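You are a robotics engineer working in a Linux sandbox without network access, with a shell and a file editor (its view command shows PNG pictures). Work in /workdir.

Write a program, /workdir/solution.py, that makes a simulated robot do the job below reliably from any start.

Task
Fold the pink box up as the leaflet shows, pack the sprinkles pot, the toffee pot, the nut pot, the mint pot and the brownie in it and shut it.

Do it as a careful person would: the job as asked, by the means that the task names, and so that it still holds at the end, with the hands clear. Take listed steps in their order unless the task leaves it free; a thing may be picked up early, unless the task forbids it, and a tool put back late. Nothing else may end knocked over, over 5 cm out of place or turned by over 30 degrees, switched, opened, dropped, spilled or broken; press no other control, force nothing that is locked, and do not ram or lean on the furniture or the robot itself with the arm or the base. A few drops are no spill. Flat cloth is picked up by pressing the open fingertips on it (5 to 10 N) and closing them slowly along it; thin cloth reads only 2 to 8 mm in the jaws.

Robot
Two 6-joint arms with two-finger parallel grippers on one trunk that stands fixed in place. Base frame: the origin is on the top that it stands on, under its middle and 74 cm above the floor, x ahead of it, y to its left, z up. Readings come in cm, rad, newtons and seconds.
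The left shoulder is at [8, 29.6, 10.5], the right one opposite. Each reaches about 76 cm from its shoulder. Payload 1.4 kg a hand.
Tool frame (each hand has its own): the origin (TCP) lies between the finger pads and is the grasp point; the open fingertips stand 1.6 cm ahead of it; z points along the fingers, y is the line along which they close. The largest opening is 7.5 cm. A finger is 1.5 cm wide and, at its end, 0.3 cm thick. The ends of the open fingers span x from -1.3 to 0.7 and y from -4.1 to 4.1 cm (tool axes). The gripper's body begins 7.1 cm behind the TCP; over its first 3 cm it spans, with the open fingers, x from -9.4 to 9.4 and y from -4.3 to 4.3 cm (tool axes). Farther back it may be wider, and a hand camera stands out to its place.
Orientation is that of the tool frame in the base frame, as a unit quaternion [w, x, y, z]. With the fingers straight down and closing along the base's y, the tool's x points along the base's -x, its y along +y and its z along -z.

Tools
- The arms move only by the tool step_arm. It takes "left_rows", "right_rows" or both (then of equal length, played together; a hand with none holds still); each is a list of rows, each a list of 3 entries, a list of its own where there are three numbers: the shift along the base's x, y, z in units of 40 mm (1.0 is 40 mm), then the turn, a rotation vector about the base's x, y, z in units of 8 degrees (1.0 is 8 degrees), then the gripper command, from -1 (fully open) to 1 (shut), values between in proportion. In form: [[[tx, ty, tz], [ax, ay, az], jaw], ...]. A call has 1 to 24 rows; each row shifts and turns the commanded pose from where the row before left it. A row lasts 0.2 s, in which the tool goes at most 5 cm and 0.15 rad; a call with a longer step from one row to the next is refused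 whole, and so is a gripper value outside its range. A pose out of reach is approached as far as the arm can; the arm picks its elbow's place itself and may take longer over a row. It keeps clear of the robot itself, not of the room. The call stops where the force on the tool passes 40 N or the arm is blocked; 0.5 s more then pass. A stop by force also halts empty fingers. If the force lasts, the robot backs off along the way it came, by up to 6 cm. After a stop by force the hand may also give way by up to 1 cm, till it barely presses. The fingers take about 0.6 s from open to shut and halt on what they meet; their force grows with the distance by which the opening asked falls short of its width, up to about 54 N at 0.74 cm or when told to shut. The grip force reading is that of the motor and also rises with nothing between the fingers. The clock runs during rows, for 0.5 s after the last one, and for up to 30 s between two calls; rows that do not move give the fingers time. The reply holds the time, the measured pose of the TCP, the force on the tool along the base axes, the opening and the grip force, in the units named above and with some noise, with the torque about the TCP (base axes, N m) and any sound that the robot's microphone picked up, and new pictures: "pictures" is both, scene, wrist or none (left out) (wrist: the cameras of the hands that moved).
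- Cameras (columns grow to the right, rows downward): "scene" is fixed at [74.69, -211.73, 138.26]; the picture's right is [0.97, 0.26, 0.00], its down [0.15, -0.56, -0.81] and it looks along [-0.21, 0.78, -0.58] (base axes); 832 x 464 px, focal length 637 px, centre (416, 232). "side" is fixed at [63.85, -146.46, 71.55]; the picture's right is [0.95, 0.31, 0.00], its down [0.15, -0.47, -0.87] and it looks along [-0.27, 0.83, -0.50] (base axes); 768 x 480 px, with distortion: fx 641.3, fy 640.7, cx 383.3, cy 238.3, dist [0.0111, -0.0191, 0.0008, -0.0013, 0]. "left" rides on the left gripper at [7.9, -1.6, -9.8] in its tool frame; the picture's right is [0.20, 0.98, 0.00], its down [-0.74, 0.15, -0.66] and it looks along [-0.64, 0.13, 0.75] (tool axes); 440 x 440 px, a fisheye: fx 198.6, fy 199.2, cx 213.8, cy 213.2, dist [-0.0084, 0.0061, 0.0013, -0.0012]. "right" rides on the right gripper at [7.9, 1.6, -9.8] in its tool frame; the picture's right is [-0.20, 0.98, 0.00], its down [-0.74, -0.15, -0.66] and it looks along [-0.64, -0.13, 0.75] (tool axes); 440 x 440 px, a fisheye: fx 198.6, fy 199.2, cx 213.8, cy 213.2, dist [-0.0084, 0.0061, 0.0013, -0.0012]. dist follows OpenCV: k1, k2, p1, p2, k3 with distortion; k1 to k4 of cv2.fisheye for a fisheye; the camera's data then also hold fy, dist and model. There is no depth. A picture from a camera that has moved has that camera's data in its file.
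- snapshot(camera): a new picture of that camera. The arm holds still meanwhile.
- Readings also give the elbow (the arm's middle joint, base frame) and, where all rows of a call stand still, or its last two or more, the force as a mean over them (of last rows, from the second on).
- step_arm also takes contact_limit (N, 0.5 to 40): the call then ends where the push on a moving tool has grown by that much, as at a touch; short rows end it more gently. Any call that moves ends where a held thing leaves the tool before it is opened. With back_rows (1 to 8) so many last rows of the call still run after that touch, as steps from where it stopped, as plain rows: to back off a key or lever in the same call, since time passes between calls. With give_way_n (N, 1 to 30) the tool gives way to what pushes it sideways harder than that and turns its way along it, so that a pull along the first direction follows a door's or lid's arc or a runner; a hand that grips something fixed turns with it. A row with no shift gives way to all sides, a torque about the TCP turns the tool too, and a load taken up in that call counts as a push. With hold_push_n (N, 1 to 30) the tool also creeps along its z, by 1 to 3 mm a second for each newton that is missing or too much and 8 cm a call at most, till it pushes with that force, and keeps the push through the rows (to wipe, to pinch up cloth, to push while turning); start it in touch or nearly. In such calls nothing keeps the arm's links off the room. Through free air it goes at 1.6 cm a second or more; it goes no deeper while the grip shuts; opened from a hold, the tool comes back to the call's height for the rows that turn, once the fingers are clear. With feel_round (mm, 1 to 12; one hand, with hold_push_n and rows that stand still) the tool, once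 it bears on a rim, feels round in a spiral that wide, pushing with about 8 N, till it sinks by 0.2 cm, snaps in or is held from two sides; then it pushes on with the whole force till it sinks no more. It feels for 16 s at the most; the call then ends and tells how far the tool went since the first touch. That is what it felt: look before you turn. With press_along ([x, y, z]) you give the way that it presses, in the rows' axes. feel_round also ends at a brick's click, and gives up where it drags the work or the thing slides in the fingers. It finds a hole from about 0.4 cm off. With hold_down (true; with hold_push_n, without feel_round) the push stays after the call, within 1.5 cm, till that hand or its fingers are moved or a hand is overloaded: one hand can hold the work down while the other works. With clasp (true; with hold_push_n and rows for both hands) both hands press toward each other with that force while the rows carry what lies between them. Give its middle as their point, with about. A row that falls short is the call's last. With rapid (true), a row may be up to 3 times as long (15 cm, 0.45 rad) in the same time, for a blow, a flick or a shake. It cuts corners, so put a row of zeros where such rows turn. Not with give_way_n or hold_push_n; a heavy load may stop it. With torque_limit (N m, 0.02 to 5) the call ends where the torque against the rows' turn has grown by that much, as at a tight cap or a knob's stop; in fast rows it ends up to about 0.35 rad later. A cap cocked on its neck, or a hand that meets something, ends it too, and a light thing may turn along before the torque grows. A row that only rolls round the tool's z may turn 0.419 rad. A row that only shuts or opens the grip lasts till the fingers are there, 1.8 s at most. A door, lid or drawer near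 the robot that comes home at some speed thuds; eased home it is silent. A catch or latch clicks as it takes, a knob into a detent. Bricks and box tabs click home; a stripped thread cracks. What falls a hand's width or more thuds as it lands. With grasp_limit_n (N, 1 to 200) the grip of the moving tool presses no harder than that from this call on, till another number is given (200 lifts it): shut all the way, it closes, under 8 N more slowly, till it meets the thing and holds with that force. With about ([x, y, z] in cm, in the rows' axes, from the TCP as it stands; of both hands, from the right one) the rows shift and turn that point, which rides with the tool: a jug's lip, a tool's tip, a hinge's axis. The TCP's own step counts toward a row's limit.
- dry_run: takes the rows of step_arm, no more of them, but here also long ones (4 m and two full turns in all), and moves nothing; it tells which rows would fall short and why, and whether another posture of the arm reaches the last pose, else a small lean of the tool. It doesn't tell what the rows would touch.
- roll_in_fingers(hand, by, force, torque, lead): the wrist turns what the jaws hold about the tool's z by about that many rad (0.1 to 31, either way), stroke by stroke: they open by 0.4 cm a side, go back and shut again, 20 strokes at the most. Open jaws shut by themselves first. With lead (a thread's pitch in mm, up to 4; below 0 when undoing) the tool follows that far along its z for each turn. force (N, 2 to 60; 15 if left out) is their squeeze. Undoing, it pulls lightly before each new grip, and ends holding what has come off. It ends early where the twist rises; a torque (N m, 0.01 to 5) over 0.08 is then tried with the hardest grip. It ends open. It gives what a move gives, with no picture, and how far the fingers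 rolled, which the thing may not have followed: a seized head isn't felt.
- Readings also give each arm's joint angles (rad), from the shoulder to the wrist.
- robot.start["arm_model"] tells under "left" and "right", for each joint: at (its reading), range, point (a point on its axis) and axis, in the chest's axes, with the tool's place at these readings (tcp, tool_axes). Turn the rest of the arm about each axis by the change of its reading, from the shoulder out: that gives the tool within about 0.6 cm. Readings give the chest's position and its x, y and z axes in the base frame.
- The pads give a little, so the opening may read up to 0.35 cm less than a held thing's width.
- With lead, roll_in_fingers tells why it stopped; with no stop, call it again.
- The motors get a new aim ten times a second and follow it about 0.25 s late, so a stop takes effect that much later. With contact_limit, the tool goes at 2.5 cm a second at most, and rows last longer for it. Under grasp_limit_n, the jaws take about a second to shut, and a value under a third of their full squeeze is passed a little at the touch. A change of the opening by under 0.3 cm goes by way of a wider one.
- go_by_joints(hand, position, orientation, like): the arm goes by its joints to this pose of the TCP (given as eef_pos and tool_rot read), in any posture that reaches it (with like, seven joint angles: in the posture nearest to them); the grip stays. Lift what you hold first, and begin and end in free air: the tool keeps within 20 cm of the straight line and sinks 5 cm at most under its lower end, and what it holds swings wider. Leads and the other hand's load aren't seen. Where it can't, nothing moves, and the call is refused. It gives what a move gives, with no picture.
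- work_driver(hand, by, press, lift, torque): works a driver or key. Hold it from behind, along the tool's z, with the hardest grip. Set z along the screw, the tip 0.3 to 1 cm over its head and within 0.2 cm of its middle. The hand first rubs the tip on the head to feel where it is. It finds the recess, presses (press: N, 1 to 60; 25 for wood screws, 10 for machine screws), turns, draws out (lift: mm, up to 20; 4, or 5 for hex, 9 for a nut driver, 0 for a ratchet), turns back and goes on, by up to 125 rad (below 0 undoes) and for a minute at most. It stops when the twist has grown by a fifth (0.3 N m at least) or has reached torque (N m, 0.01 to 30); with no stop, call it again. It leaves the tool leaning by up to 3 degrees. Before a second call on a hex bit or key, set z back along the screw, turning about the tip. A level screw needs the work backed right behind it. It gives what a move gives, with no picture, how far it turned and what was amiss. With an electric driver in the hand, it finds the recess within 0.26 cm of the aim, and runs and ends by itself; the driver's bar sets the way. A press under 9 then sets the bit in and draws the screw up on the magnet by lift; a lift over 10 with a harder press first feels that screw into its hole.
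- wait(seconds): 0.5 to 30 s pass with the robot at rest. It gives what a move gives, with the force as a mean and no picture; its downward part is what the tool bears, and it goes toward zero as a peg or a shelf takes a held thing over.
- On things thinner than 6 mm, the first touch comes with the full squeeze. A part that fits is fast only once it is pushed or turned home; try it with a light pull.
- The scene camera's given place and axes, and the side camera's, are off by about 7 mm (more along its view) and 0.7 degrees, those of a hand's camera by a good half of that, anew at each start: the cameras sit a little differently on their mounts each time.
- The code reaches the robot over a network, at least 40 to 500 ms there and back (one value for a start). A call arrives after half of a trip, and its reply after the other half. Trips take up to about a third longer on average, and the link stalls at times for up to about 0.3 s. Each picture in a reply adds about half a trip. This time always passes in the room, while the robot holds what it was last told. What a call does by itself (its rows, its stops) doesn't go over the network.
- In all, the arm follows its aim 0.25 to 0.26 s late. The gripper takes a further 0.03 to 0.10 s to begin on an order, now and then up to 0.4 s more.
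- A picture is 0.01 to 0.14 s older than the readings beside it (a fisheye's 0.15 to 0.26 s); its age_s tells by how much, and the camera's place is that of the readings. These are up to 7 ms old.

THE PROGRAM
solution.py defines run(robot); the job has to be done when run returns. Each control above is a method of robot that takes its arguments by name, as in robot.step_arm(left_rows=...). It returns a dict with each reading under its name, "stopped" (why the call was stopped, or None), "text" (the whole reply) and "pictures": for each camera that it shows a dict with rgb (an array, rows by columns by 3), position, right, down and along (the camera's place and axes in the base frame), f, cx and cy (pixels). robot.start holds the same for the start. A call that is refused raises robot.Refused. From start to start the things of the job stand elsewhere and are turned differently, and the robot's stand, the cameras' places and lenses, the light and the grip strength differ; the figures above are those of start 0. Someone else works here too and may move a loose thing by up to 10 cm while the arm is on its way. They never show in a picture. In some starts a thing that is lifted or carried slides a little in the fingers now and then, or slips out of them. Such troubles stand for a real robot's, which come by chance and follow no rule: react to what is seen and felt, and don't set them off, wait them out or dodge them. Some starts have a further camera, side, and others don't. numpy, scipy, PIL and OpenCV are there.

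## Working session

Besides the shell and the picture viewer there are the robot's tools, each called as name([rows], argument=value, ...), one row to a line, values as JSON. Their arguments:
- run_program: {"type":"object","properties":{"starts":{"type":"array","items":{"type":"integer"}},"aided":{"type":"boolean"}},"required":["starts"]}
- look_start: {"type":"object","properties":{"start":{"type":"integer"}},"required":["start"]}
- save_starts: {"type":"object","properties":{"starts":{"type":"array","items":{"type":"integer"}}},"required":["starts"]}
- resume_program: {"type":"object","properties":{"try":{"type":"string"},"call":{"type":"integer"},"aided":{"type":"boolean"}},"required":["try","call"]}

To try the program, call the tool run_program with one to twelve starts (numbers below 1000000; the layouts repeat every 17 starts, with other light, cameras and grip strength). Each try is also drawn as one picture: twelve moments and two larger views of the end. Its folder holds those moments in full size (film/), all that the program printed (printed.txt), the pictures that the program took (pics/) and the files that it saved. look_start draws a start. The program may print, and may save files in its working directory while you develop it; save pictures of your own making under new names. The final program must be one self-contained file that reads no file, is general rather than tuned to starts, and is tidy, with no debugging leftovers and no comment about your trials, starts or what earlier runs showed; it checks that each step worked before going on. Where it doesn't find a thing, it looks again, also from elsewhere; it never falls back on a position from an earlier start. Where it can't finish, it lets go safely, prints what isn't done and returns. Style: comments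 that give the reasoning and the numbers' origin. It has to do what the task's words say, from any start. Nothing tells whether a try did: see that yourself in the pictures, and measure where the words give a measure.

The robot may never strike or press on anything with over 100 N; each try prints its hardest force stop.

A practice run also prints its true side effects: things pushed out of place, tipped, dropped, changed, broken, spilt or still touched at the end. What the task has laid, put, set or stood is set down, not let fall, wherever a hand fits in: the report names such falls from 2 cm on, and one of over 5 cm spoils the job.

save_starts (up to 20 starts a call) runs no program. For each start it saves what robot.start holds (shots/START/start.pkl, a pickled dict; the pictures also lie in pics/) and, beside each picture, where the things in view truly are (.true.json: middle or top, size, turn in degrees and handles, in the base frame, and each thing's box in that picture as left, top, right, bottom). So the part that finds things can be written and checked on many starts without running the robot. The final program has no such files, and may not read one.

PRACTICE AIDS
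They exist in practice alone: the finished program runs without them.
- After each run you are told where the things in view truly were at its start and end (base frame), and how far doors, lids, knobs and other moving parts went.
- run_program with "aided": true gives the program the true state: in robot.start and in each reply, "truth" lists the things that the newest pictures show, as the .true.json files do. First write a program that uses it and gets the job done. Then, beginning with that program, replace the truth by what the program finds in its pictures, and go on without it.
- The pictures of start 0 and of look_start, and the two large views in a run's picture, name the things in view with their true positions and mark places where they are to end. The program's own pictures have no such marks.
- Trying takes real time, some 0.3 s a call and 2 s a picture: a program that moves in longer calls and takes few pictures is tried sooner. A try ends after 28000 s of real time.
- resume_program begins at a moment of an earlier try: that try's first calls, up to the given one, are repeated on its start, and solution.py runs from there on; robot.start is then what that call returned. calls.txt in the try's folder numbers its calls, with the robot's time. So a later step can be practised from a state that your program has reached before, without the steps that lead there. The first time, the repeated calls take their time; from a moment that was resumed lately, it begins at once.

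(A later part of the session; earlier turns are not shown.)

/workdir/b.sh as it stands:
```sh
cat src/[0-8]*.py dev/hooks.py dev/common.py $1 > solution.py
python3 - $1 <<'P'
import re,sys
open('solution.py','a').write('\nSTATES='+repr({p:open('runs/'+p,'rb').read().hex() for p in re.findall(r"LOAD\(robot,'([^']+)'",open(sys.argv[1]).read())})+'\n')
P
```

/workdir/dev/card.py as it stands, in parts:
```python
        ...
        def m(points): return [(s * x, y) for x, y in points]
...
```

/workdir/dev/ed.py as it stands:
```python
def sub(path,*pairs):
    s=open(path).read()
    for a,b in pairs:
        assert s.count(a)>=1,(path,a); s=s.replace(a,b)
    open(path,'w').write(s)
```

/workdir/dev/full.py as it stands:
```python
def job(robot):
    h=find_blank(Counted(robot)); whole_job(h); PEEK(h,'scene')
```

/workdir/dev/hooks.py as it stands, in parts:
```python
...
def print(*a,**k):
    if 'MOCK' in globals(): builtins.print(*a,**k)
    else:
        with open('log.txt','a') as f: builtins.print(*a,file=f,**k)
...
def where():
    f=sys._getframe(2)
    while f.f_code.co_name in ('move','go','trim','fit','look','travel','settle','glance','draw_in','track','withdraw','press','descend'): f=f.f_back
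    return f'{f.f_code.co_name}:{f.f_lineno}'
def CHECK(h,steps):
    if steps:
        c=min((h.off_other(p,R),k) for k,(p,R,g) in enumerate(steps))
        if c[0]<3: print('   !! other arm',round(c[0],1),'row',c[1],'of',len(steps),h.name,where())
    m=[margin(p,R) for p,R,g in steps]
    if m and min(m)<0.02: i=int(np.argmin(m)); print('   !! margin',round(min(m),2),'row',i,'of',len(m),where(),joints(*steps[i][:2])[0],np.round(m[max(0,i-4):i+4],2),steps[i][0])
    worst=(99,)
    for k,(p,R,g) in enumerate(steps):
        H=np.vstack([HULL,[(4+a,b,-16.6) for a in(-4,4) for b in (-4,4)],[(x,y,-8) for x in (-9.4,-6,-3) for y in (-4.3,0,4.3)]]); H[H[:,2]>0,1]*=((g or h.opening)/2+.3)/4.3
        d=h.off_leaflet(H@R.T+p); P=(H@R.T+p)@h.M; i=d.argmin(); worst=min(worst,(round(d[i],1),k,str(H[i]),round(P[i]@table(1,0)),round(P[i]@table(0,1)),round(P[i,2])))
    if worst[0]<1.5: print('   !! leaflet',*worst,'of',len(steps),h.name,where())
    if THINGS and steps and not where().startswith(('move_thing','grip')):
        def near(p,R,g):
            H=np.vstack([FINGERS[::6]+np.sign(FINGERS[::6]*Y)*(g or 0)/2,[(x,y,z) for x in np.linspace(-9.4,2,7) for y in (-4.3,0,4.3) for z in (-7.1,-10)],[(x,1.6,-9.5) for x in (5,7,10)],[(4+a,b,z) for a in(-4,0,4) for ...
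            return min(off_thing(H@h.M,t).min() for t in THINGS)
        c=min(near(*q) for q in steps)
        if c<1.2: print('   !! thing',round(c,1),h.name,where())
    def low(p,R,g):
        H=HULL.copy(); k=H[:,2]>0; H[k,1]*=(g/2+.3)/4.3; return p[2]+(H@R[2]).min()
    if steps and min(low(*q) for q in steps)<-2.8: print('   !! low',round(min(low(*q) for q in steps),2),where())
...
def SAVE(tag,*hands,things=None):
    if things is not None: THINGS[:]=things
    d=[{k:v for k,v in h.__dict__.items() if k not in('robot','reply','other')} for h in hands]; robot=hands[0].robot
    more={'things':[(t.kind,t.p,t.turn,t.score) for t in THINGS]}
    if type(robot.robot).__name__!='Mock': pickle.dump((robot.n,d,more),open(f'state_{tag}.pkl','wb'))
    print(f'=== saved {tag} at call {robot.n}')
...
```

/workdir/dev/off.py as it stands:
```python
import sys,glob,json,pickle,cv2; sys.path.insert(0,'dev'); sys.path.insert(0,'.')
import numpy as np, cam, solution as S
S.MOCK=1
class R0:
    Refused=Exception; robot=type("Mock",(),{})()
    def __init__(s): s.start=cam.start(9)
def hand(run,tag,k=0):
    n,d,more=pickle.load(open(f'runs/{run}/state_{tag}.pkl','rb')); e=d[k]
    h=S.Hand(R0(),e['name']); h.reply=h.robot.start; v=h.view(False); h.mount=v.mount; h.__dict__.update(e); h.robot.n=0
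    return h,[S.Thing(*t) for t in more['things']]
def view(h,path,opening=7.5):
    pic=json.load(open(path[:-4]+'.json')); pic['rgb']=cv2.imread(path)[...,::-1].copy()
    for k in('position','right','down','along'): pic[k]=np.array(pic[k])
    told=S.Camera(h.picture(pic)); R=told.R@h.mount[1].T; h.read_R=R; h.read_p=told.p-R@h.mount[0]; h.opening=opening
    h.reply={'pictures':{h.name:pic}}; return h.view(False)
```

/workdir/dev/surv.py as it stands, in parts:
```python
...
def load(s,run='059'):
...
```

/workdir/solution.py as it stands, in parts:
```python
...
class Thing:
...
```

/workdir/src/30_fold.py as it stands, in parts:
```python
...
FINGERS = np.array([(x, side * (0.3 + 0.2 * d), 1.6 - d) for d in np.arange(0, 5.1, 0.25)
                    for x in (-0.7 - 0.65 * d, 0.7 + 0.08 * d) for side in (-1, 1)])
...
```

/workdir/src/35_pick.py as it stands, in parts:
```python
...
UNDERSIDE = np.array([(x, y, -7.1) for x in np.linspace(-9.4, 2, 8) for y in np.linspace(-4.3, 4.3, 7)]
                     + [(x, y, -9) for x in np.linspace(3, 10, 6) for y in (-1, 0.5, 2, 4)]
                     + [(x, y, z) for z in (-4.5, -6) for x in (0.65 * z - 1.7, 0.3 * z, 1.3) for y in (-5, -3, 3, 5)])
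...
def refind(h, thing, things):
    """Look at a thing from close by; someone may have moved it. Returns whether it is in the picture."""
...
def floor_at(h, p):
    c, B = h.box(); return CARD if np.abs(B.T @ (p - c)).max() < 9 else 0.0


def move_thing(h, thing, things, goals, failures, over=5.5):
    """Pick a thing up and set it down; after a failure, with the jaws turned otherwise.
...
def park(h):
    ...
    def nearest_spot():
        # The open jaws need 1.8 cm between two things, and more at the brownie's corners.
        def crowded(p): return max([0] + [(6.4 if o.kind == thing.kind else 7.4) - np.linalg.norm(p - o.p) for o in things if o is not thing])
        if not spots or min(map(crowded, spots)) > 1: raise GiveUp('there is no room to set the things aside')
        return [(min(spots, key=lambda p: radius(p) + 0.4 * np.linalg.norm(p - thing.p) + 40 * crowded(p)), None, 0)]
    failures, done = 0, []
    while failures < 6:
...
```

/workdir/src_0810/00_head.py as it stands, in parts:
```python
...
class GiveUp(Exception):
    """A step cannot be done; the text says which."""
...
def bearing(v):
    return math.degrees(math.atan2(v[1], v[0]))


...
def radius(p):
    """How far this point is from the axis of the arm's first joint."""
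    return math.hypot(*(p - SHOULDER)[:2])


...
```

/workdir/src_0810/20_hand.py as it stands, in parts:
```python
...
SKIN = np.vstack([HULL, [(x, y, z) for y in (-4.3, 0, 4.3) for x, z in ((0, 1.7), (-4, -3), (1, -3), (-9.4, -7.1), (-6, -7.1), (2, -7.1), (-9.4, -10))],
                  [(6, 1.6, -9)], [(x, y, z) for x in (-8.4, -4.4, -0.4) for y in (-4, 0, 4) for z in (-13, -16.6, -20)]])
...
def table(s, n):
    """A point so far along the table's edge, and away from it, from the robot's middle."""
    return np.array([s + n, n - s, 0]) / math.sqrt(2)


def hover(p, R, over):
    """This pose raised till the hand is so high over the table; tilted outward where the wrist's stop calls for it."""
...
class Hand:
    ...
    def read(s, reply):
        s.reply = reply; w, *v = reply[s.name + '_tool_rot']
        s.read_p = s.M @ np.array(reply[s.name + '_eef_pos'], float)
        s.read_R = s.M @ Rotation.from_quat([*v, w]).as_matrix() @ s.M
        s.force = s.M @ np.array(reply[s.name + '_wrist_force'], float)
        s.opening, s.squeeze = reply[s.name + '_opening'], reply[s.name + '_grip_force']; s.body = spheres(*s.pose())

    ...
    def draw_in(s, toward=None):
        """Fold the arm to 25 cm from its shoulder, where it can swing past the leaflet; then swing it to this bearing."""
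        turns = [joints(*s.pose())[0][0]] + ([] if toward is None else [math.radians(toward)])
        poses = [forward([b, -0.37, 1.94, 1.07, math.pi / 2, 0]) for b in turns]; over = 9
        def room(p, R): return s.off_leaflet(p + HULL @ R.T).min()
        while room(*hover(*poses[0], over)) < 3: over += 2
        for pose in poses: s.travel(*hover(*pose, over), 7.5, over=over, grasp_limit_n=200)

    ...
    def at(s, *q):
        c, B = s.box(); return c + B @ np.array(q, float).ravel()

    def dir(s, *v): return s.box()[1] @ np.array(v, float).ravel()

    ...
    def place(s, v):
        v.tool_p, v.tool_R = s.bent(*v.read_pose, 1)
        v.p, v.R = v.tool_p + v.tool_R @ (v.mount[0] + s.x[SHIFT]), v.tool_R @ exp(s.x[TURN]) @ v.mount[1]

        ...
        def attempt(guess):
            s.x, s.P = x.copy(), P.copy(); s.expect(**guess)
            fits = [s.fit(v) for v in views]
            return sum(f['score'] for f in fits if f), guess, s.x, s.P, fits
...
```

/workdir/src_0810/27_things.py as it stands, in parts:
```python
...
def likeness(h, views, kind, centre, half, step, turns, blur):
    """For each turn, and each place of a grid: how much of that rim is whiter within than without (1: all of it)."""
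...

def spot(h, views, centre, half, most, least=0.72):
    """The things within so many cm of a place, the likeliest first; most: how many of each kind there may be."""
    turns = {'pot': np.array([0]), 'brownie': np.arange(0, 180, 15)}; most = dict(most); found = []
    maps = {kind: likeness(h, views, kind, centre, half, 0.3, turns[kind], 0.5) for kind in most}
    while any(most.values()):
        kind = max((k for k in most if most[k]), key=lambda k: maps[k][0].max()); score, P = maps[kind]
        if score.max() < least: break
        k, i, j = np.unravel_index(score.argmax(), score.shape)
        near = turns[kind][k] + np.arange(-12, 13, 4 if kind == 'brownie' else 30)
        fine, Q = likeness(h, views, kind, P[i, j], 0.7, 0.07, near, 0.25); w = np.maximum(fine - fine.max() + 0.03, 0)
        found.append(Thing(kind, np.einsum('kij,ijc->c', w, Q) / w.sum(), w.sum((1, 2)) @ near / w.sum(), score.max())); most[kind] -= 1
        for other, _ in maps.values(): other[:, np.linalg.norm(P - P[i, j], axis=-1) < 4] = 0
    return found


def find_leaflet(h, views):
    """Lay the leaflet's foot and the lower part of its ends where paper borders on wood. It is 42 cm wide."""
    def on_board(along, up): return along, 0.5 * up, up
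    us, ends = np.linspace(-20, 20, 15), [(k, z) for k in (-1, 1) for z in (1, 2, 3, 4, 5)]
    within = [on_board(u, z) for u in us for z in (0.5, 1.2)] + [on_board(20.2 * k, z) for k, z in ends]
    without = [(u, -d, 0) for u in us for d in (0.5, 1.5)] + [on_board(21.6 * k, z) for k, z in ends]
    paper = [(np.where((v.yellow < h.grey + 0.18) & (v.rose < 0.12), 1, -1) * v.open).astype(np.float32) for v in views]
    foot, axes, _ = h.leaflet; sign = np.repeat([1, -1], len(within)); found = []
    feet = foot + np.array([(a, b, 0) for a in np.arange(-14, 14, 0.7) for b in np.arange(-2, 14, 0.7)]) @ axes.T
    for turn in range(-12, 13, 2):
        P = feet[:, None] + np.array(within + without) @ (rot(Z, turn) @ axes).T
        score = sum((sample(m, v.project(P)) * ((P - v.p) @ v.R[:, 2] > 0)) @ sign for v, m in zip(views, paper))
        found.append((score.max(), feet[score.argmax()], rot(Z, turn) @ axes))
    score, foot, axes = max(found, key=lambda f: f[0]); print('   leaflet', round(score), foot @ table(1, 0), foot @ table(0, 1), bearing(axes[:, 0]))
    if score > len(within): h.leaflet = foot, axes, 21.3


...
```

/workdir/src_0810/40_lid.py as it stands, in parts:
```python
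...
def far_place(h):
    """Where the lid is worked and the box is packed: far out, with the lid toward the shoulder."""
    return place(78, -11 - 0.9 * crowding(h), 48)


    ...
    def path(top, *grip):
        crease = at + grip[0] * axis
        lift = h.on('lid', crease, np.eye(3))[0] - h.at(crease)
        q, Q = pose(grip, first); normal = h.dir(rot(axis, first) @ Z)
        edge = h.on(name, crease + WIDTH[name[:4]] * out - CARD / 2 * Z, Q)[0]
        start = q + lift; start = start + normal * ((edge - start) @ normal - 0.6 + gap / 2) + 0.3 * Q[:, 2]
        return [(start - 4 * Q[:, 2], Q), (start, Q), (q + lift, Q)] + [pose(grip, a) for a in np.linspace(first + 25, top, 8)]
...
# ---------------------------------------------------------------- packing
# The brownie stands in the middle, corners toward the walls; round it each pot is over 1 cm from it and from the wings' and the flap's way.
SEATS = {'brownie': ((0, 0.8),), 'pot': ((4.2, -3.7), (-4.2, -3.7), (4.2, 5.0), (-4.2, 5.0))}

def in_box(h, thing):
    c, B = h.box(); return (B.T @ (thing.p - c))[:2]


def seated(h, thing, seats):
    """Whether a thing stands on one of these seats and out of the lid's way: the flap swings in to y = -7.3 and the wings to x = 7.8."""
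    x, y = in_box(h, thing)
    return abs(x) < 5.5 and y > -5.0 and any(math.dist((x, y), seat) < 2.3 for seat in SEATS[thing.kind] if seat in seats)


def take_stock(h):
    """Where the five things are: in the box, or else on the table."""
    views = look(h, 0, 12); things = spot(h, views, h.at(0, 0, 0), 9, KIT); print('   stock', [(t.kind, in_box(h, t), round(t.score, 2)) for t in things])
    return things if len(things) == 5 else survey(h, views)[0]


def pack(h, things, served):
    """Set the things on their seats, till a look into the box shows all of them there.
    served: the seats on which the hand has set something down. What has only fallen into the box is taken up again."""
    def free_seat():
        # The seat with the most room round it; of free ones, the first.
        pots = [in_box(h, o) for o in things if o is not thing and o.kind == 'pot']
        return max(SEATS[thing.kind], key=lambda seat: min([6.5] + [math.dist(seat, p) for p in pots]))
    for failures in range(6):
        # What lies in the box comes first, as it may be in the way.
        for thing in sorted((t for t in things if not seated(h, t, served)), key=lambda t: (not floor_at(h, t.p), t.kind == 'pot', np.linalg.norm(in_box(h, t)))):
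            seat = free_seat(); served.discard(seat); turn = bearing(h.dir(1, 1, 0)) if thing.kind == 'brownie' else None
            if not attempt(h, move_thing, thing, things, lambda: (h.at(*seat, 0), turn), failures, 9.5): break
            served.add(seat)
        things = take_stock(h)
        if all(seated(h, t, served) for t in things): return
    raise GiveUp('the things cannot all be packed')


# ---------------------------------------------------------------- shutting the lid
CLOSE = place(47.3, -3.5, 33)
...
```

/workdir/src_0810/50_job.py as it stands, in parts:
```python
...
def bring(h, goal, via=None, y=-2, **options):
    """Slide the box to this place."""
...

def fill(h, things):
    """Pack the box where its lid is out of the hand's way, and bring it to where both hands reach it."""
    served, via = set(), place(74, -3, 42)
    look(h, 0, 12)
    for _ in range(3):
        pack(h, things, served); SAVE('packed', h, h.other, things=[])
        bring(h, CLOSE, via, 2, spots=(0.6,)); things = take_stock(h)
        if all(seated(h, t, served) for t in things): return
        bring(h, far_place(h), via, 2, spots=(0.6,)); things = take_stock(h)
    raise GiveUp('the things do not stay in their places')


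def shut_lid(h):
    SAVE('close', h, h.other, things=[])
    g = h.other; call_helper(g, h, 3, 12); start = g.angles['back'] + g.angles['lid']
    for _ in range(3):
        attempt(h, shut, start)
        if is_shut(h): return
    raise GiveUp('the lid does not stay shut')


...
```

```bash
cd /workdir && python3 - <<'E'
import sys; sys.path.insert(0,'dev')
from ed import sub
s=open('src/40_lid.py').read()
a=s.index('# The brownie stands in the middle'); b=s.index('def in_box')
s=s[:a]+'''# The brownie stands in the middle, corners toward the walls, and the pots round it, 1 cm from it and from the wings' and the flap's way.
# The seat with the least room for a slanted hand comes first.
SEATS = {'brownie': ((0, 0.2),), 'pot': ((-4.1, 4.3), (4.1, 4.3), (-4.1, -3.9), (4.1, -3.9))}


'''+s[b:]
a=s.index('def pack(h'); b=s.index('# ---------------------------------------------------------------- shutting')
s=s[:a]+'''def put_in(h, thing, things, seat, failures):
    """What stands far out can be held only at a slant. If the hand does not fit into the box like that, it sets the thing down nearer first."""
    def goals():
        places = [(h.at(*seat, 0), bearing(h.dir(1, 1, 0)) if thing.kind == 'brownie' else None, 0)]
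        nearer = [p for p in (table(69, -11), table(67, -2)) if min(np.linalg.norm(p - o.p) for o in things) > 8]
        return places + [(p, None, 0.85) for p in nearer[:1] if radius(thing.p) > 47]
    move_thing(h, thing, things, goals, failures, 9.5)
    if not floor_at(h, thing.p): move_thing(h, thing, things, goals, failures, 9.5)


def pack(h, things):
    """Set the things on their seats, till a look into the box shows all of them there."""
    def free_seat():
        # The seat with the most room round it; of free ones, the first.
        pots = [in_box(h, o) for o in things if o is not thing and o.kind == 'pot']
        return max(SEATS[thing.kind], key=lambda seat: min([6.5] + [math.dist(seat, p) for p in pots]))
    # The seats on which the hand has set something down: what has only fallen into the box is taken up again.
    served = set()
    for failures in range(6):
        # What lies in the box comes first, as it may be in the way; then the brownie, then the nearest pot.
        for thing in sorted((t for t in things if not seated(h, t, served)), key=lambda t: (not floor_at(h, t.p), t.kind == 'pot', radius(t.p))):
            seat = free_seat(); served.discard(seat)
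            if not attempt(h, put_in, thing, things, seat, failures): break
            served.add(seat)
        things = take_stock(h)
        if all(seated(h, t, served) for t in things): return
    raise GiveUp('the things cannot all be packed')


'''+s[b:]
s=s.replace('"""Where the lid is worked and the box is packed: far out','"""Where the lid is worked: far out')
open('src/40_lid.py','w').write(s)
s=open('src/50_job.py').read()
a=s.index('def fill('); b=s.index('def shut_lid')
s=s[:a]+s[b:]
s=s.replace("    fill(h, things)\n","    bring(h, CLOSE, place(74, -3, 42), 2, spots=(0.6,)); SAVE('there', h, h.other)\n    pack(h, things)\n")
open('src/50_job.py','w').write(s)
sub('src/20_hand.py',("while room(*hover(*poses[0], over)) < 3: over += 2","while min(room(*hover(*pose, over)) for pose in poses) < 3: over += 2"))
sub('dev/hooks.py',("def CHECK(h,steps):\n","SWEEP=[]\ndef CHECK(h,steps):\n    if 'MOCK' in globals() and not where().startswith(('move_thing','grip','overhead')):\n        for p,R,g in steps: SWEEP.append((where(),(np.vstack([FINGERS[::3]+np.sign(FINGERS[::3]*Y)*(g or 0)/2,UNDERSIDE,SKIN[SKIN[:,2]<-9]])@R.T+p)@h.M))\n"))
open('dev/mock.py','a').write('''
import pickle; pickle.dump(solution.SWEEP,open(f'/tmp/sweep{sys.argv[1]}.pkl','wb'))
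''')
E
sh b.sh dev/full.py; (python3 dev/mock.py 4 > /tmp/m4.txt 2>&1 &  python3 dev/mock.py 10 > /tmp/m10.txt 2>&1; wait); grep -v "^plan" /tmp/m4.txt | cut -c1-150 | tail -45; echo; grep -v "^plan" /tmp/m10.txt | awk '/saved edges/{f=1} f{print}' | cut -c1-150
```

```text
   room [20.    0.98  0.98  0.  ]
   room [20.    0.98  0.98  0.  ]
   room [35.    0.94  0.93  0.  ]
   room [35.    0.94  0.93  0.  ]
   room [30.    0.96  0.93  0.  ]
   room [30.    0.96  0.93  0.  ]
   room [40.    0.9   0.83  0.  ]
   room [40.    0.9   0.83  0.  ]
   room [45.    0.91  0.84  0.  ]
   room [45.    0.91  0.84  0.  ]
=== saved parked at call 106
   !! low -2.86 pinch_ear:1075
=== saved sides at call 181
   !! margin -0.02 row 17 of 34 fold_ear:1232 [-0.53 -1.    2.33  0.83  1.71 -0.55] [ 0.07  0.03  0.   -0.01 -0.02 -0.01  0.01  0.04] [ 20.73 -43.82  
=== saved ears at call 245
   !! margin -0.02 row 12 of 13 carry:1170 [-0.78  0.78  1.11  1.55  1.36  0.21] [ 0.38  0.29  0.19  0.09 -0.02] [ 33.74 -51.28   6.16]
=== saved roll at call 269
=== saved tray at call 395
=== saved far at call 419
=== saved edges at call 517
=== saved there at call 529
   room [45.    0.75  0.89  0.85]
   room [45.    0.75  0.89  0.85]
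   room [15.    0.98  1.    0.  ]
   room [15.    0.98  1.    0.  ]
   room [20.    0.87  0.98  0.85]
   room [20.    0.87  0.98  0.85]
   room [0.   0.93 0.77 0.  ]
   room [0.   0.93 0.77 0.  ]
   room [30.    0.96  0.64  0.  ]
   room [30.    0.96  0.64  0.  ]
   room [35.    0.93  0.69  0.  ]
   room [35.    0.93  0.69  0.  ]
   room [35.    0.65  0.73  0.  ]
   room [35.    0.65  0.73  0.  ]
=== saved close at call 660
   !! other arm 2.7 row 2 of 3 left shut:1637
   !! other arm 2.6 row 1 of 2 left shut:1637
   !! other arm 2.6 row 0 of 2 left shut:1637
   !! other arm 2.7 row 0 of 2 left shut:1637
   !! other arm 2.8 row 0 of 2 left shut:1637
DONE
mock done

=== saved edges at call 502
=== saved there at call 514
   room [30.    0.68  0.73  0.  ]
   room [30.    0.68  0.73  0.  ]
   room [0.   0.68 0.77 0.  ]
   !! leaflet 1.2 17 [ 0.   -4.05  1.7 ] 19 17 11 of 21 right move_thing:1469
   room [0.   0.68 0.77 0.  ]
   !! leaflet 1.4 2 [ 2.  -4.3 -7.1] 17 21 20 of 23 right move_thing:1483
   room [0.   0.85 0.7  0.  ]
   room [0.   0.85 0.7  0.  ]
   room [35.    0.85  0.69  0.  ]
   room [35.    0.85  0.69  0.  ]
   room [45.    0.91  0.89  0.85]
   room [45.    0.91  0.89  0.85]
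   room [30.    0.93  0.77  0.  ]
   room [30.    0.93  0.77  0.  ]
=== saved close at call 627
   !! other arm 2.7 row 2 of 3 left shut:1637
   !! other arm 2.6 row 1 of 2 left shut:1637
   !! other arm 2.6 row 0 of 2 left shut:1637
   !! other arm 2.7 row 0 of 2 left shut:1637
   !! other arm 2.8 row 0 of 2 left shut:1637
DONE
mock done
```

```bash
cd /workdir && cat > dev/sweep.py <<'E'
import pickle,sys,numpy as np
from collections import defaultdict
best={}
for n in sys.argv[1:]:
    for w,P in pickle.load(open(f'/tmp/sweep{n}.pkl','rb')):
        P=P[P[:,2]<3.9]; s=(P[:,0]-P[:,1])/2**.5; m=(P[:,0]+P[:,1])/2**.5
        for a,b in zip(np.round(s/2).astype(int)*2,np.round(m/2).astype(int)*2): best.setdefault((a,b),w)
names={}
for n in range(28,0,-2):
    print(f'{n:3d} '+''.join((names.setdefault(best[(s,n)].split(':')[0],chr(97+len(names))) if (s,n) in best else '.') for s in range(0,92,2)))
print('    '+''.join(str(s//10) if s%10==0 else ' ' for s in range(0,92,2)),names)
E
python3 dev/sweep.py 4; python3 dev/sweep.py 10
```

```text
 28 ..............................................
 26 ..............................................
 24 ..............................................
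 22 ..............................................
 20 ..............................................
 18 ..............a...............................
 16 ..............aaaaa.bbb.......................
 14 .............caaaaaaaaba......................
 12 ......dd.....caaaaaaaababb....................
 10 ......de.....caaaaaaafbbbbbb..g...............
  8 ......e......cccgggghbbffbbbbb................
  6 ......ed.....ii.gg...hfffjgbbb................
  4 .....e.....ee......jjjjffjj.bbb...............
  2 ...........eee......jjjff.jjbbb...............
    0    1    2    3    4    5    6    7    8    9 {'pinch_ear': 'a', 'lift_side': 'b', 'stand': 'c', 'shut': 'd', 'hold_down': 'e', 'fold_side': 'f', 'carry': 'g', 'fold_ear': 'h', 'roll_front': 'i', 'fold_edge': 'j'}
 28 ..............................................
 26 ..............................................
 24 ..............................................
 22 ..............................................
 20 ..............................................
 18 ..............................................
 16 ..............................................
 14 .............a.......b........................
 12 ......cc.....aad...ebb........................
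 10 ......cf.....aaae..ebgee.b...e................
  8 ......f......aaaeeeebgeebheeeb................
  6 ......fc.....ii.ee...gghbeeejj................
  4 .....f.....ff........gggggggg.g...............
  2 ...........fff.......ggggggggjgj..............
    0    1    2    3    4    5    6    7    8    9 {'stand': 'a', 'fold_ear': 'b', 'shut': 'c', '__init__': 'd', 'carry': 'e', 'hold_down': 'f', 'pinch_ear': 'g', 'fold_side': 'h', 'roll_front': 'i', 'lift_side': 'j'}
```

```bash
cd /workdir && python3 - <<'E'
import pickle,numpy as np
last=None
for w,P in pickle.load(open('/tmp/sweep10.pkl','rb')):
    if w.startswith('fold_ear:'):
        k=P[:,2].argmin(); s=(P[:,0]-P[:,1])/2**.5; m=(P[:,0]+P[:,1])/2**.5
        if w!=last: print(w,round(s[k],1),round(m[k],1),round(P[k,2],1))
        last=w
E
```

```text
fold_ear:1232 51.0 -15.1 17.2
fold_ear:1233 42.4 -14.7 5.3
fold_ear:1234 49.5 -8.8 3.6
fold_ear:1232 54.3 -4.3 10.4
fold_ear:1233 42.3 12.9 5.4
fold_ear:1234 49.1 7.7 3.8
fold_ear:1232 54.3 -4.3 10.4
fold_ear:1233 67.1 -13.8 6.1
fold_ear:1234 59.1 -8.1 3.9
fold_ear:1232 56.4 -1.8 10.5
fold_ear:1233 67.1 10.7 6.5
fold_ear:1234 59.2 6.3 4.1
```

```bash
cd /workdir && sed -i 's/P\[:,2\]<3.9/P[:,2]<5.2/' dev/sweep.py && python3 dev/sweep.py 4 10
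```

```text
 28 ..............................................
 26 ..............................................
 24 ..............................................
 22 ..............a...............................
 20 ..............a...............................
 18 ......b.....c.aa..............................
 16 ......b.....c.aaaaaaaada......................
 14 .....bb......caaaaaaaada.........e............
 12 ......bb.....caaaaaaaadaddd......ee...........
 10 .....bbf.bb..caaaaaaaadadddddee..ee...........
  8 .....bfff.bbfacghhhhdddidddddde..ee...........
  6 ......ff.bbffajjihhieeiiiekdddeeeeehhhh.......
  4 .....ff....ffa.....kkeeiikkidddeeee..hh.......
  2 ...........ffa......kkkiiikkdddd......h.......
    0    1    2    3    4    5    6    7    8    9 {'pinch_ear': 'a', 'shut': 'b', 'stand': 'c', 'lift_side': 'd', 'fold_ear': 'e', 'hold_down': 'f', '__init__': 'g', 'carry': 'h', 'fold_side': 'i', 'roll_front': 'j', 'fold_edge': 'k'}
```

```bash
cd /workdir && python3 - <<'E'
import sys; sys.path.insert(0,'dev')
from ed import sub
sub('src/35_pick.py',
("""        return [(min(spots, key=lambda p: radius(p) + 0.4 * np.linalg.norm(p - thing.p) + 40 * crowded(p)), None, 0)]
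""","""        # The fingers that fold the right front ear pass low over the corner of the patch.
        def cost(p): return radius(p) + 0.4 * np.linalg.norm(p - thing.p) + 40 * crowded(p) + 20 * (np.linalg.norm(p - table(67, 12)) < 6)
        return [(min(spots, key=cost), None, 0)]
"""))
E
sh b.sh dev/full.py
cat > dev/t23.py <<'E'
import sys; sys.path.insert(0,'dev')
from off import *
import solution as S, glob
from solution import *
# exercise refind's paths on real pictures: known, moved, kind mismatch
h,T=hand('077_start54','parked')
pics=sorted(glob.glob('runs/077_start54/pics/*_right.png'))
print(T); 
for path in pics[-1:]+[p for p in pics if 80<int(p.split('/')[-1][:3])<95]:
    v=view(h,path); h.view=lambda *a,v=v:v
    for shift in (0,7):
        U=[Thing(t.kind,t.p.copy(),t.turn) for t in T]; b=[t for t in U if t.kind=='brownie'][0]; b.p=b.p+table(-shift,0)
        print(path[-14:],shift,refind(h,b,U),b)
    del h.view
E
python3 dev/t23.py 2>&1 | cut -c1-220
```

```text
[pot(10.0,19.6,-12|0.97), pot(78.2,6.9,-12|0.93), pot(66.7,12.0,-12|0.90), pot(76.6,14.1,-12|0.89), brownie(68.7,18.2,6|0.82)]
   refind brownie(68.7,18.2,6|0.00) [pot(68.3,10.4,-12|0.96), pot(76.4,14.6,-12|0.96), pot(68.6,18.5,-12|0.93), brownie(69.7,32.1,132|0.76)]
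/596_right.png 0 True brownie(68.8,18.5,7|0.00)
   refind brownie(61.7,18.2,6|0.00) [pot(68.2,10.4,-12|0.96), pot(76.4,14.6,-12|0.96), pot(68.6,18.5,-12|0.95)]
/596_right.png 7 True brownie(68.8,18.5,7|0.00)
   refind brownie(68.7,18.2,6|0.00) [pot(76.6,14.2,-12|0.95)]
/093_right.png 0 False brownie(68.7,18.2,6|0.00)
   refind brownie(61.7,18.2,6|0.00) [pot(76.6,14.2,-12|0.84)]
/093_right.png 7 False brownie(61.7,18.2,6|0.00)
```

View /workdir/runs/077_start54/pics/596_right.png

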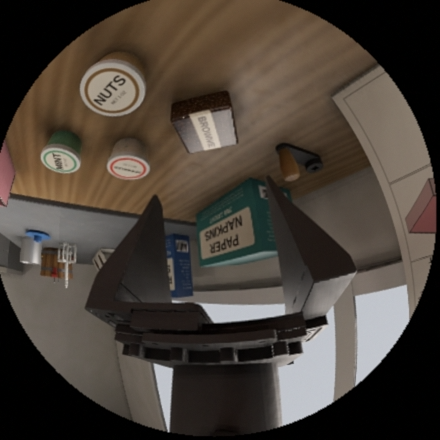

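```bash
cd /workdir && python3 - <<'E'
s=open('src/27_things.py').read()
a=s.index('def spot('); b=s.index('def find_leaflet')
s=s[:a]+'''def spot(h, views, centre, half, most, least=0.72):
    """The things within so many cm of a place, the likeliest first; most: how many of each kind there may be."""
    turns = {'pot': np.array([0]), 'brownie': np.arange(0, 180, 15)}
    maps = {kind: likeness(h, views, kind, centre, half, 0.3, turns[kind], 0.5) for kind in most}

    def share_out(kinds):
        found, free = [], 1
        for kind in kinds:
            for _ in range(most[kind]):
                score, P = maps[kind][0] * free, maps[kind][1]
                if score.max() < least: break
                k, i, j = np.unravel_index(score.argmax(), score.shape)
                found.append(Thing(kind, P[i, j], turns[kind][k], score.max()))
                free = free * (np.linalg.norm(P - P[i, j], axis=-1) > 4)
        return found

    # With a glint on it the brownie looks like a pot, so each kind gets the first choice once.
    found = max(share_out(list(most)), share_out(list(most)[::-1]), key=lambda things: sum(t.score - least for t in things))
    for t in found:
        near = t.turn + np.arange(-12, 13, 4 if t.kind == 'brownie' else 30)
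        fine, P = likeness(h, views, t.kind, t.p, 0.7, 0.07, near, 0.25)
        weight = np.maximum(fine - fine.max() + 0.03, 0)
        t.p = np.einsum('kij,ijc->c', weight, P) / weight.sum() * [1, 1, 0]
        t.turn = weight.sum((1, 2)) @ near / weight.sum()
    return sorted(found, key=lambda t: -t.score)


'''+s[b:]
open('src/27_things.py','w').write(s)
E
sh b.sh dev/full.py; python3 dev/t23.py 2>&1 | cut -c1-220
```

```text
[pot(10.0,19.6,-12|0.97), pot(78.2,6.9,-12|0.93), pot(66.7,12.0,-12|0.90), pot(76.6,14.1,-12|0.89), brownie(68.7,18.2,6|0.82)]
   refind brownie(68.7,18.2,6|0.00) [pot(68.3,10.4,-12|0.96), pot(76.4,14.6,-12|0.96), pot(68.6,18.5,-12|0.93), brownie(69.7,32.1,132|0.76)]
/596_right.png 0 True brownie(68.8,18.5,7|0.00)
   refind brownie(61.7,18.2,6|0.00) [pot(68.2,10.4,-12|0.96), pot(76.4,14.6,-12|0.96), pot(68.6,18.5,-12|0.95)]
/596_right.png 7 True brownie(68.8,18.5,7|0.00)
   refind brownie(68.7,18.2,6|0.00) [pot(76.6,14.2,-12|0.95)]
/093_right.png 0 False brownie(68.7,18.2,6|0.00)
   refind brownie(61.7,18.2,6|0.00) [pot(76.6,14.2,-12|0.84)]
/093_right.png 7 False brownie(61.7,18.2,6|0.00)
```

run_program(starts=[65,66,67,68,70,71,72,73,77,78,79,80], aided=true)

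```text
start 65: the program ran to its end; ended at 1445 s after 722 calls; force stops 0; side effects: none; picture: runs/078_start65/film.png
truly, at the start (base frame, cm): pink box middle [25.5, -36.9, 0.2], turned 43.0 degrees; sprinkles pot middle [61.8, -51.4, 1.4], turned 30.0 degrees; pink box inside top [25.4, -36.8, 0.3], turned 43.0 degrees; toffee pot middle [16.4, 4.0, 1.4], turned 137.0 degrees; nut pot middle [53.0, -45.7, 1.4], turned 173.0 degrees; mint pot middle [53.4, -63.7, 1.4], turned 171.0 degrees; brownie middle [65.1, -35.9, 1.2], turned 168.0 degrees; pink box left side middle [17.3, -44.6, 0.2], turned to 0.0 degrees (shut 90.0, open 0.0); pink box left front ear middle [25.4, -53.1, 0.2], turned to -0.0 degrees (shut 90.0, open 0.0); black shaft seal middle [28.3, 15.6, 0.7], turned -43.0 degrees; pink box left back ear middle [9.3, -36.1, 0.2], turned to 0.0 degrees (shut 90.0, open 0.0); pink box front wall middle [33.5, -45.4, 0.2], turned to -0.0 degrees (shut 90.0, open 0.0); pink box wall top middle [35.5, -47.5, 0.2], turned to -0.0 degrees (shut 90.0, open 0.0); pink box inner wall middle [37.5, -49.6, 0.2], turned to 0.0 degrees (shut 90.0, open 0.0); pink box back wall middle [17.4, -28.4, 0.2], turned to -0.0 degrees (shut 90.0, open 0.0); pink box left lid wing middle [2.1, -27.0, 0.2], turned to 0.0 degrees (shut 90.0, open 0.0)
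truly, at the end (base frame, cm): pink box middle [31.1, -37.0, 0.2], turned 33.0 degrees; sprinkles pot middle [61.8, -51.4, 1.4], turned 30.0 degrees; pink box inside top [31.0, -36.8, 0.3], turned 33.0 degrees; toffee pot middle [16.3, 5.3, 2.1], turned 134.0 degrees; nut pot middle [59.9, -43.8, 1.4], turned -163.0 degrees; mint pot middle [55.3, -39.9, 1.4], turned -168.0 degrees; brownie middle [30.7, -36.6, 1.5], turned 168.0 degrees; pink box lid flap middle [14.1, -11.1, 7.2], turned to 80.4 degrees (shut 90.0, open 0.0); pink box right lid wing middle [25.7, -13.6, 5.3], turned to 84.9 degrees (shut 90.0, open 0.0); black shaft seal middle [28.3, 15.6, 0.7], turned -43.0 degrees; pink box lid middle [18.7, -18.1, 3.3], turned to -1.8 degrees (shut 90.0, open 0.0); pink box left lid wing middle [11.7, -22.8, 5.3], turned to 84.7 degrees (shut 90.0, open 0.0); box leaflet middle [45.0, -6.6, 13.3], turned -47.0 degrees; pink box back wall middle [24.7, -27.2, 0.8], turned to 14.2 degrees (shut 90.0, open 0.0); pink box right back ear middle [31.1, -26.3, 2.7], turned to 88.5 degrees (shut 90.0, open 0.0); pink box left back ear middle [21.5, -32.9, 2.7], turned to 92.4 degrees (shut 90.0, open 0.0)
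truly, parts that move: pink box left side turns from 90 (shut) to 0 (open) degrees: 0 at the start, 0 to 138.1 on the way, 90.4 at the end; pink box left front ear turns from 90 (shut) to 0 (open) degrees: -0 at the start, -9.7 to 172 on the way, 89.6 at the end; pink box left back ear turns from 90 (shut) to 0 (open) degrees: 0 at the start, -8.5 to 172 on the way, 92.4 at the end; pink box front wall turns from 90 (shut) to 0 (open) degrees: -0 at the start, -0 to 90.6 on the way, 89.4 at the end; pink box wall top turns from 90 (shut) to 0 (open) degrees: -0 at the start, -0 to 96.9 on the way, 87 at the end; pink box inner wall turns from 90 (shut) to 0 (open) degrees: 0 at the start, 0 to 110.9 on the way, 92.2 at the end; pink box back wall turns from 90 (shut) to 0 (open) degrees: -0 at the start, -15.8 to 57.1 on the way, 14.2 at the end; pink box left lid wing turns from 90 (shut) to 0 (open) degrees: 0 at the start, 0 to 160 on the way, 84.7 at the end
ABORT GiveUp('the things cannot all be packed')

start 66: the program ran to its end; ended at 1486 s after 780 calls; force stops 0; side effects: none; picture: runs/078_start66/film.png
truly, at the start (base frame, cm): pink box middle [23.6, -38.8, 0.2], turned 48.0 degrees; sprinkles pot middle [43.4, -57.0, 1.4], turned 38.0 degrees; pink box inside top [23.4, -38.7, 0.3], turned 48.0 degrees; toffee pot middle [32.6, -14.6, 1.4], turned -69.0 degrees; nut pot middle [43.8, -28.7, 1.4], turned 160.0 degrees; mint pot middle [46.9, -41.3, 1.4], turned 83.0 degrees; brownie middle [54.2, -31.9, 1.2], turned 62.0 degrees; pink box left side middle [16.0, -47.1, 0.2], turned to 0.0 degrees (shut 90.0, open 0.0); pink box left front ear middle [24.7, -55.0, 0.2], turned to -0.0 degrees (shut 90.0, open 0.0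); black shaft seal middle [24.7, 19.1, 0.7], turned -43.0 degrees; pink box left back ear middle [7.4, -39.3, 0.2], turned to 0.0 degrees (shut 90.0, open 0.0); pink box front wall middle [32.3, -46.7, 0.2], turned to -0.0 degrees (shut 90.0, open 0.0); pink box wall top middle [34.4, -48.6, 0.2], turned to -0.0 degrees (shut 90.0, open 0.0); pink box inner wall middle [36.5, -50.6, 0.2], turned to 0.0 degrees (shut 90.0, open 0.0); pink box back wall middle [14.9, -30.9, 0.2], turned to -0.0 degrees (shut 90.0, open 0.0); pink box right side middle [31.1, -30.5, 0.2], turned to 0.0 degrees (shut 90.0, open 0.0)
truly, at the end (base frame, cm): pink box middle [32.8, -36.9, 0.2], turned 31.0 degrees; sprinkles pot middle [38.8, -37.9, 1.7], turned 79.0 degrees; pink box inside top [32.7, -36.8, 0.3], turned 31.0 degrees; toffee pot middle [26.7, -34.9, 1.7], turned -90.0 degrees; nut pot middle [34.4, -30.9, 1.7], turned -136.0 degrees; mint pot middle [31.7, -42.3, 1.7], turned 25.0 degrees; brownie middle [32.3, -36.3, 1.5], turned 76.0 degrees; pink box lid middle [32.4, -36.4, 4.9], turned to 93.6 degrees (shut 90.0, open 0.0); pink box wall top middle [37.3, -44.5, 5.3], turned to 76.9 degrees (shut 90.0, open 0.0); pink box right lid wing middle [39.6, -32.3, 2.9], turned to 88.0 degrees (shut 90.0, open 0.0); pink box inner wall middle [37.1, -44.2, 2.9], turned to 102.1 degrees (shut 90.0, open 0.0); pink box right side middle [40.2, -32.4, 2.7], turned to 89.6 degrees (shut 90.0, open 0.0); pink box left lid wing middle [25.5, -40.9, 2.9], turned to 88.0 degrees (shut 90.0, open 0.0); pink box front wall middle [37.5, -44.8, 2.7], turned to 89.6 degrees (shut 90.0, open 0.0); pink box left side middle [25.3, -41.4, 2.7], turned to 89.7 degrees (shut 90.0, open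 0.0); pink box back wall middle [28.0, -29.0, 2.7], turned to 88.5 degrees (shut 90.0, open 0.0)
truly, parts that move: pink box left side turns from 90 (shut) to 0 (open) degrees: 0 at the start, -0.1 to 138.2 on the way, 89.7 at the end; pink box left front ear turns from 90 (shut) to 0 (open) degrees: -0 at the start, -7.8 to 172 on the way, 89.6 at the end; pink box left back ear turns from 90 (shut) to 0 (open) degrees: 0 at the start, -6.9 to 172 on the way, 91.8 at the end; pink box front wall turns from 90 (shut) to 0 (open) degrees: -0 at the start, -0 to 90.7 on the way, 89.6 at the end; pink box wall top turns from 90 (shut) to 0 (open) degrees: -0 at the start, -0 to 87.1 on the way, 76.9 at the end; pink box inner wall turns from 90 (shut) to 0 (open) degrees: 0 at the start, 0 to 109.2 on the way, 102.1 at the end; pink box back wall turns from 90 (shut) to 0 (open) degrees: -0 at the start, -2.4 to 90.5 on the way, 88.5 at the end; pink box right side turns from 90 (shut) to 0 (open) degrees: 0 at the start, -0.3 to 138.7 on the way, 89.6 at the end

start 67: the program ran to its end; ended at 1672 s after 894 calls; force stops 0; side effects: none; picture: runs/078_start67/film.png
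truly, at the start (base frame, cm): pink box middle [26.8, -27.5, 0.2], turned 53.0 degrees; sprinkles pot middle [41.5, -20.9, 1.6], turned -27.0 degrees; pink box inside top [26.7, -27.4, 0.3], turned 53.0 degrees; toffee pot middle [33.0, -11.2, 1.4], turned 139.0 degrees; nut pot middle [58.0, -31.1, 1.4], turned 42.0 degrees; mint pot middle [49.5, -51.3, 1.4], turned -127.0 degrees; brownie middle [55.1, -38.4, 1.2], turned 124.0 degrees; black shaft seal middle [28.3, 15.6, 0.7], turned -43.0 degrees; pink box left front ear middle [29.4, -43.5, 0.2], turned to 0.0 degrees (shut 90.0, open 0.0); pink box left side middle [20.0, -36.5, 0.2], turned to -0.0 degrees (shut 90.0, open 0.0); pink box left back ear middle [10.7, -29.4, 0.2], turned to 0.0 degrees (shut 90.0, open 0.0); pink box front wall middle [36.1, -34.6, 0.2], turned to 0.0 degrees (shut 90.0, open 0.0); pink box wall top middle [38.4, -36.4, 0.2], turned to 0.0 degrees (shut 90.0, open 0.0); pink box inner wall middle [40.7, -38.1, 0.2], turned to 0.0 degrees (shut 90.0, open 0.0); box leaflet middle [46.8, -2.1, 13.3], turned -48.0 degrees; pink box back wall middle [17.5, -20.4, 0.2], turned to -0.0 degrees (shut 90.0, open 0.0)
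truly, at the end (base frame, cm): pink box middle [34.2, -38.3, 0.2], turned 27.0 degrees; sprinkles pot middle [36.1, -32.6, 1.7], turned 28.0 degrees; pink box inside top [34.1, -38.2, 0.3], turned 27.0 degrees; toffee pot middle [28.2, -36.1, 1.7], turned -18.0 degrees; nut pot middle [39.1, -39.8, 1.7], turned -18.0 degrees; mint pot middle [32.6, -44.0, 1.7], turned 142.0 degrees; brownie middle [34.4, -38.0, 1.5], turned 162.0 degrees; pink box wall top middle [38.2, -46.2, 5.3], turned to 76.3 degrees (shut 90.0, open 0.0); pink box inner wall middle [38.1, -45.9, 2.9], turned to 102.7 degrees (shut 90.0, open 0.0); pink box front wall middle [38.4, -46.5, 2.7], turned to 89.6 degrees (shut 90.0, open 0.0); pink box left side middle [26.4, -42.3, 2.7], turned to 88.4 degrees (shut 90.0, open 0.0); pink box right side middle [42.0, -34.4, 2.7], turned to 88.6 degrees (shut 90.0, open 0.0); pink box left back ear middle [25.1, -33.3, 2.8], turned to 93.9 degrees (shut 90.0, open 0.0); pink box right back ear middle [35.4, -27.8, 2.8], turned to 88.9 degrees (shut 90.0, open 0.0); pink box back wall middle [29.2, -28.4, 1.8], turned to 38.6 degrees (shut 90.0, open 0.0); pink box left lid wing middle [19.0, -27.6, 11.9], turned to 75.0 degrees (shut 90.0, open 0.0)
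truly, parts that move: pink box left front ear turns from 90 (shut) to 0 (open) degrees: 0 at the start, -5.7 to 172 on the way, 89.9 at the end; pink box left side turns from 90 (shut) to 0 (open) degrees: -0 at the start, -0.2 to 137.3 on the way, 88.4 at the end; pink box left back ear turns from 90 (shut) to 0 (open) degrees: 0 at the start, -5.5 to 172 on the way, 93.9 at the end; pink box front wall turns from 90 (shut) to 0 (open) degrees: 0 at the start, 0 to 90.7 on the way, 89.6 at the end; pink box wall top turns from 90 (shut) to 0 (open) degrees: 0 at the start, 0 to 93 on the way, 76.3 at the end; pink box inner wall turns from 90 (shut) to 0 (open) degrees: 0 at the start, 0 to 108.6 on the way, 102.7 at the end; pink box back wall turns from 90 (shut) to 0 (open) degrees: -0 at the start, -2.2 to 91 on the way, 38.6 at the end; pink box right front ear turns from 90 (shut) to 0 (open) degrees: 0 at the start, -7.1 to 172 on the way, 89.6 at the end
ABORT GiveUp('the lid does not stay shut')

start 68: the program ran to its end; ended at 1552 s after 712 calls; force stops 0; side effects: none; picture: runs/078_start68/film.png
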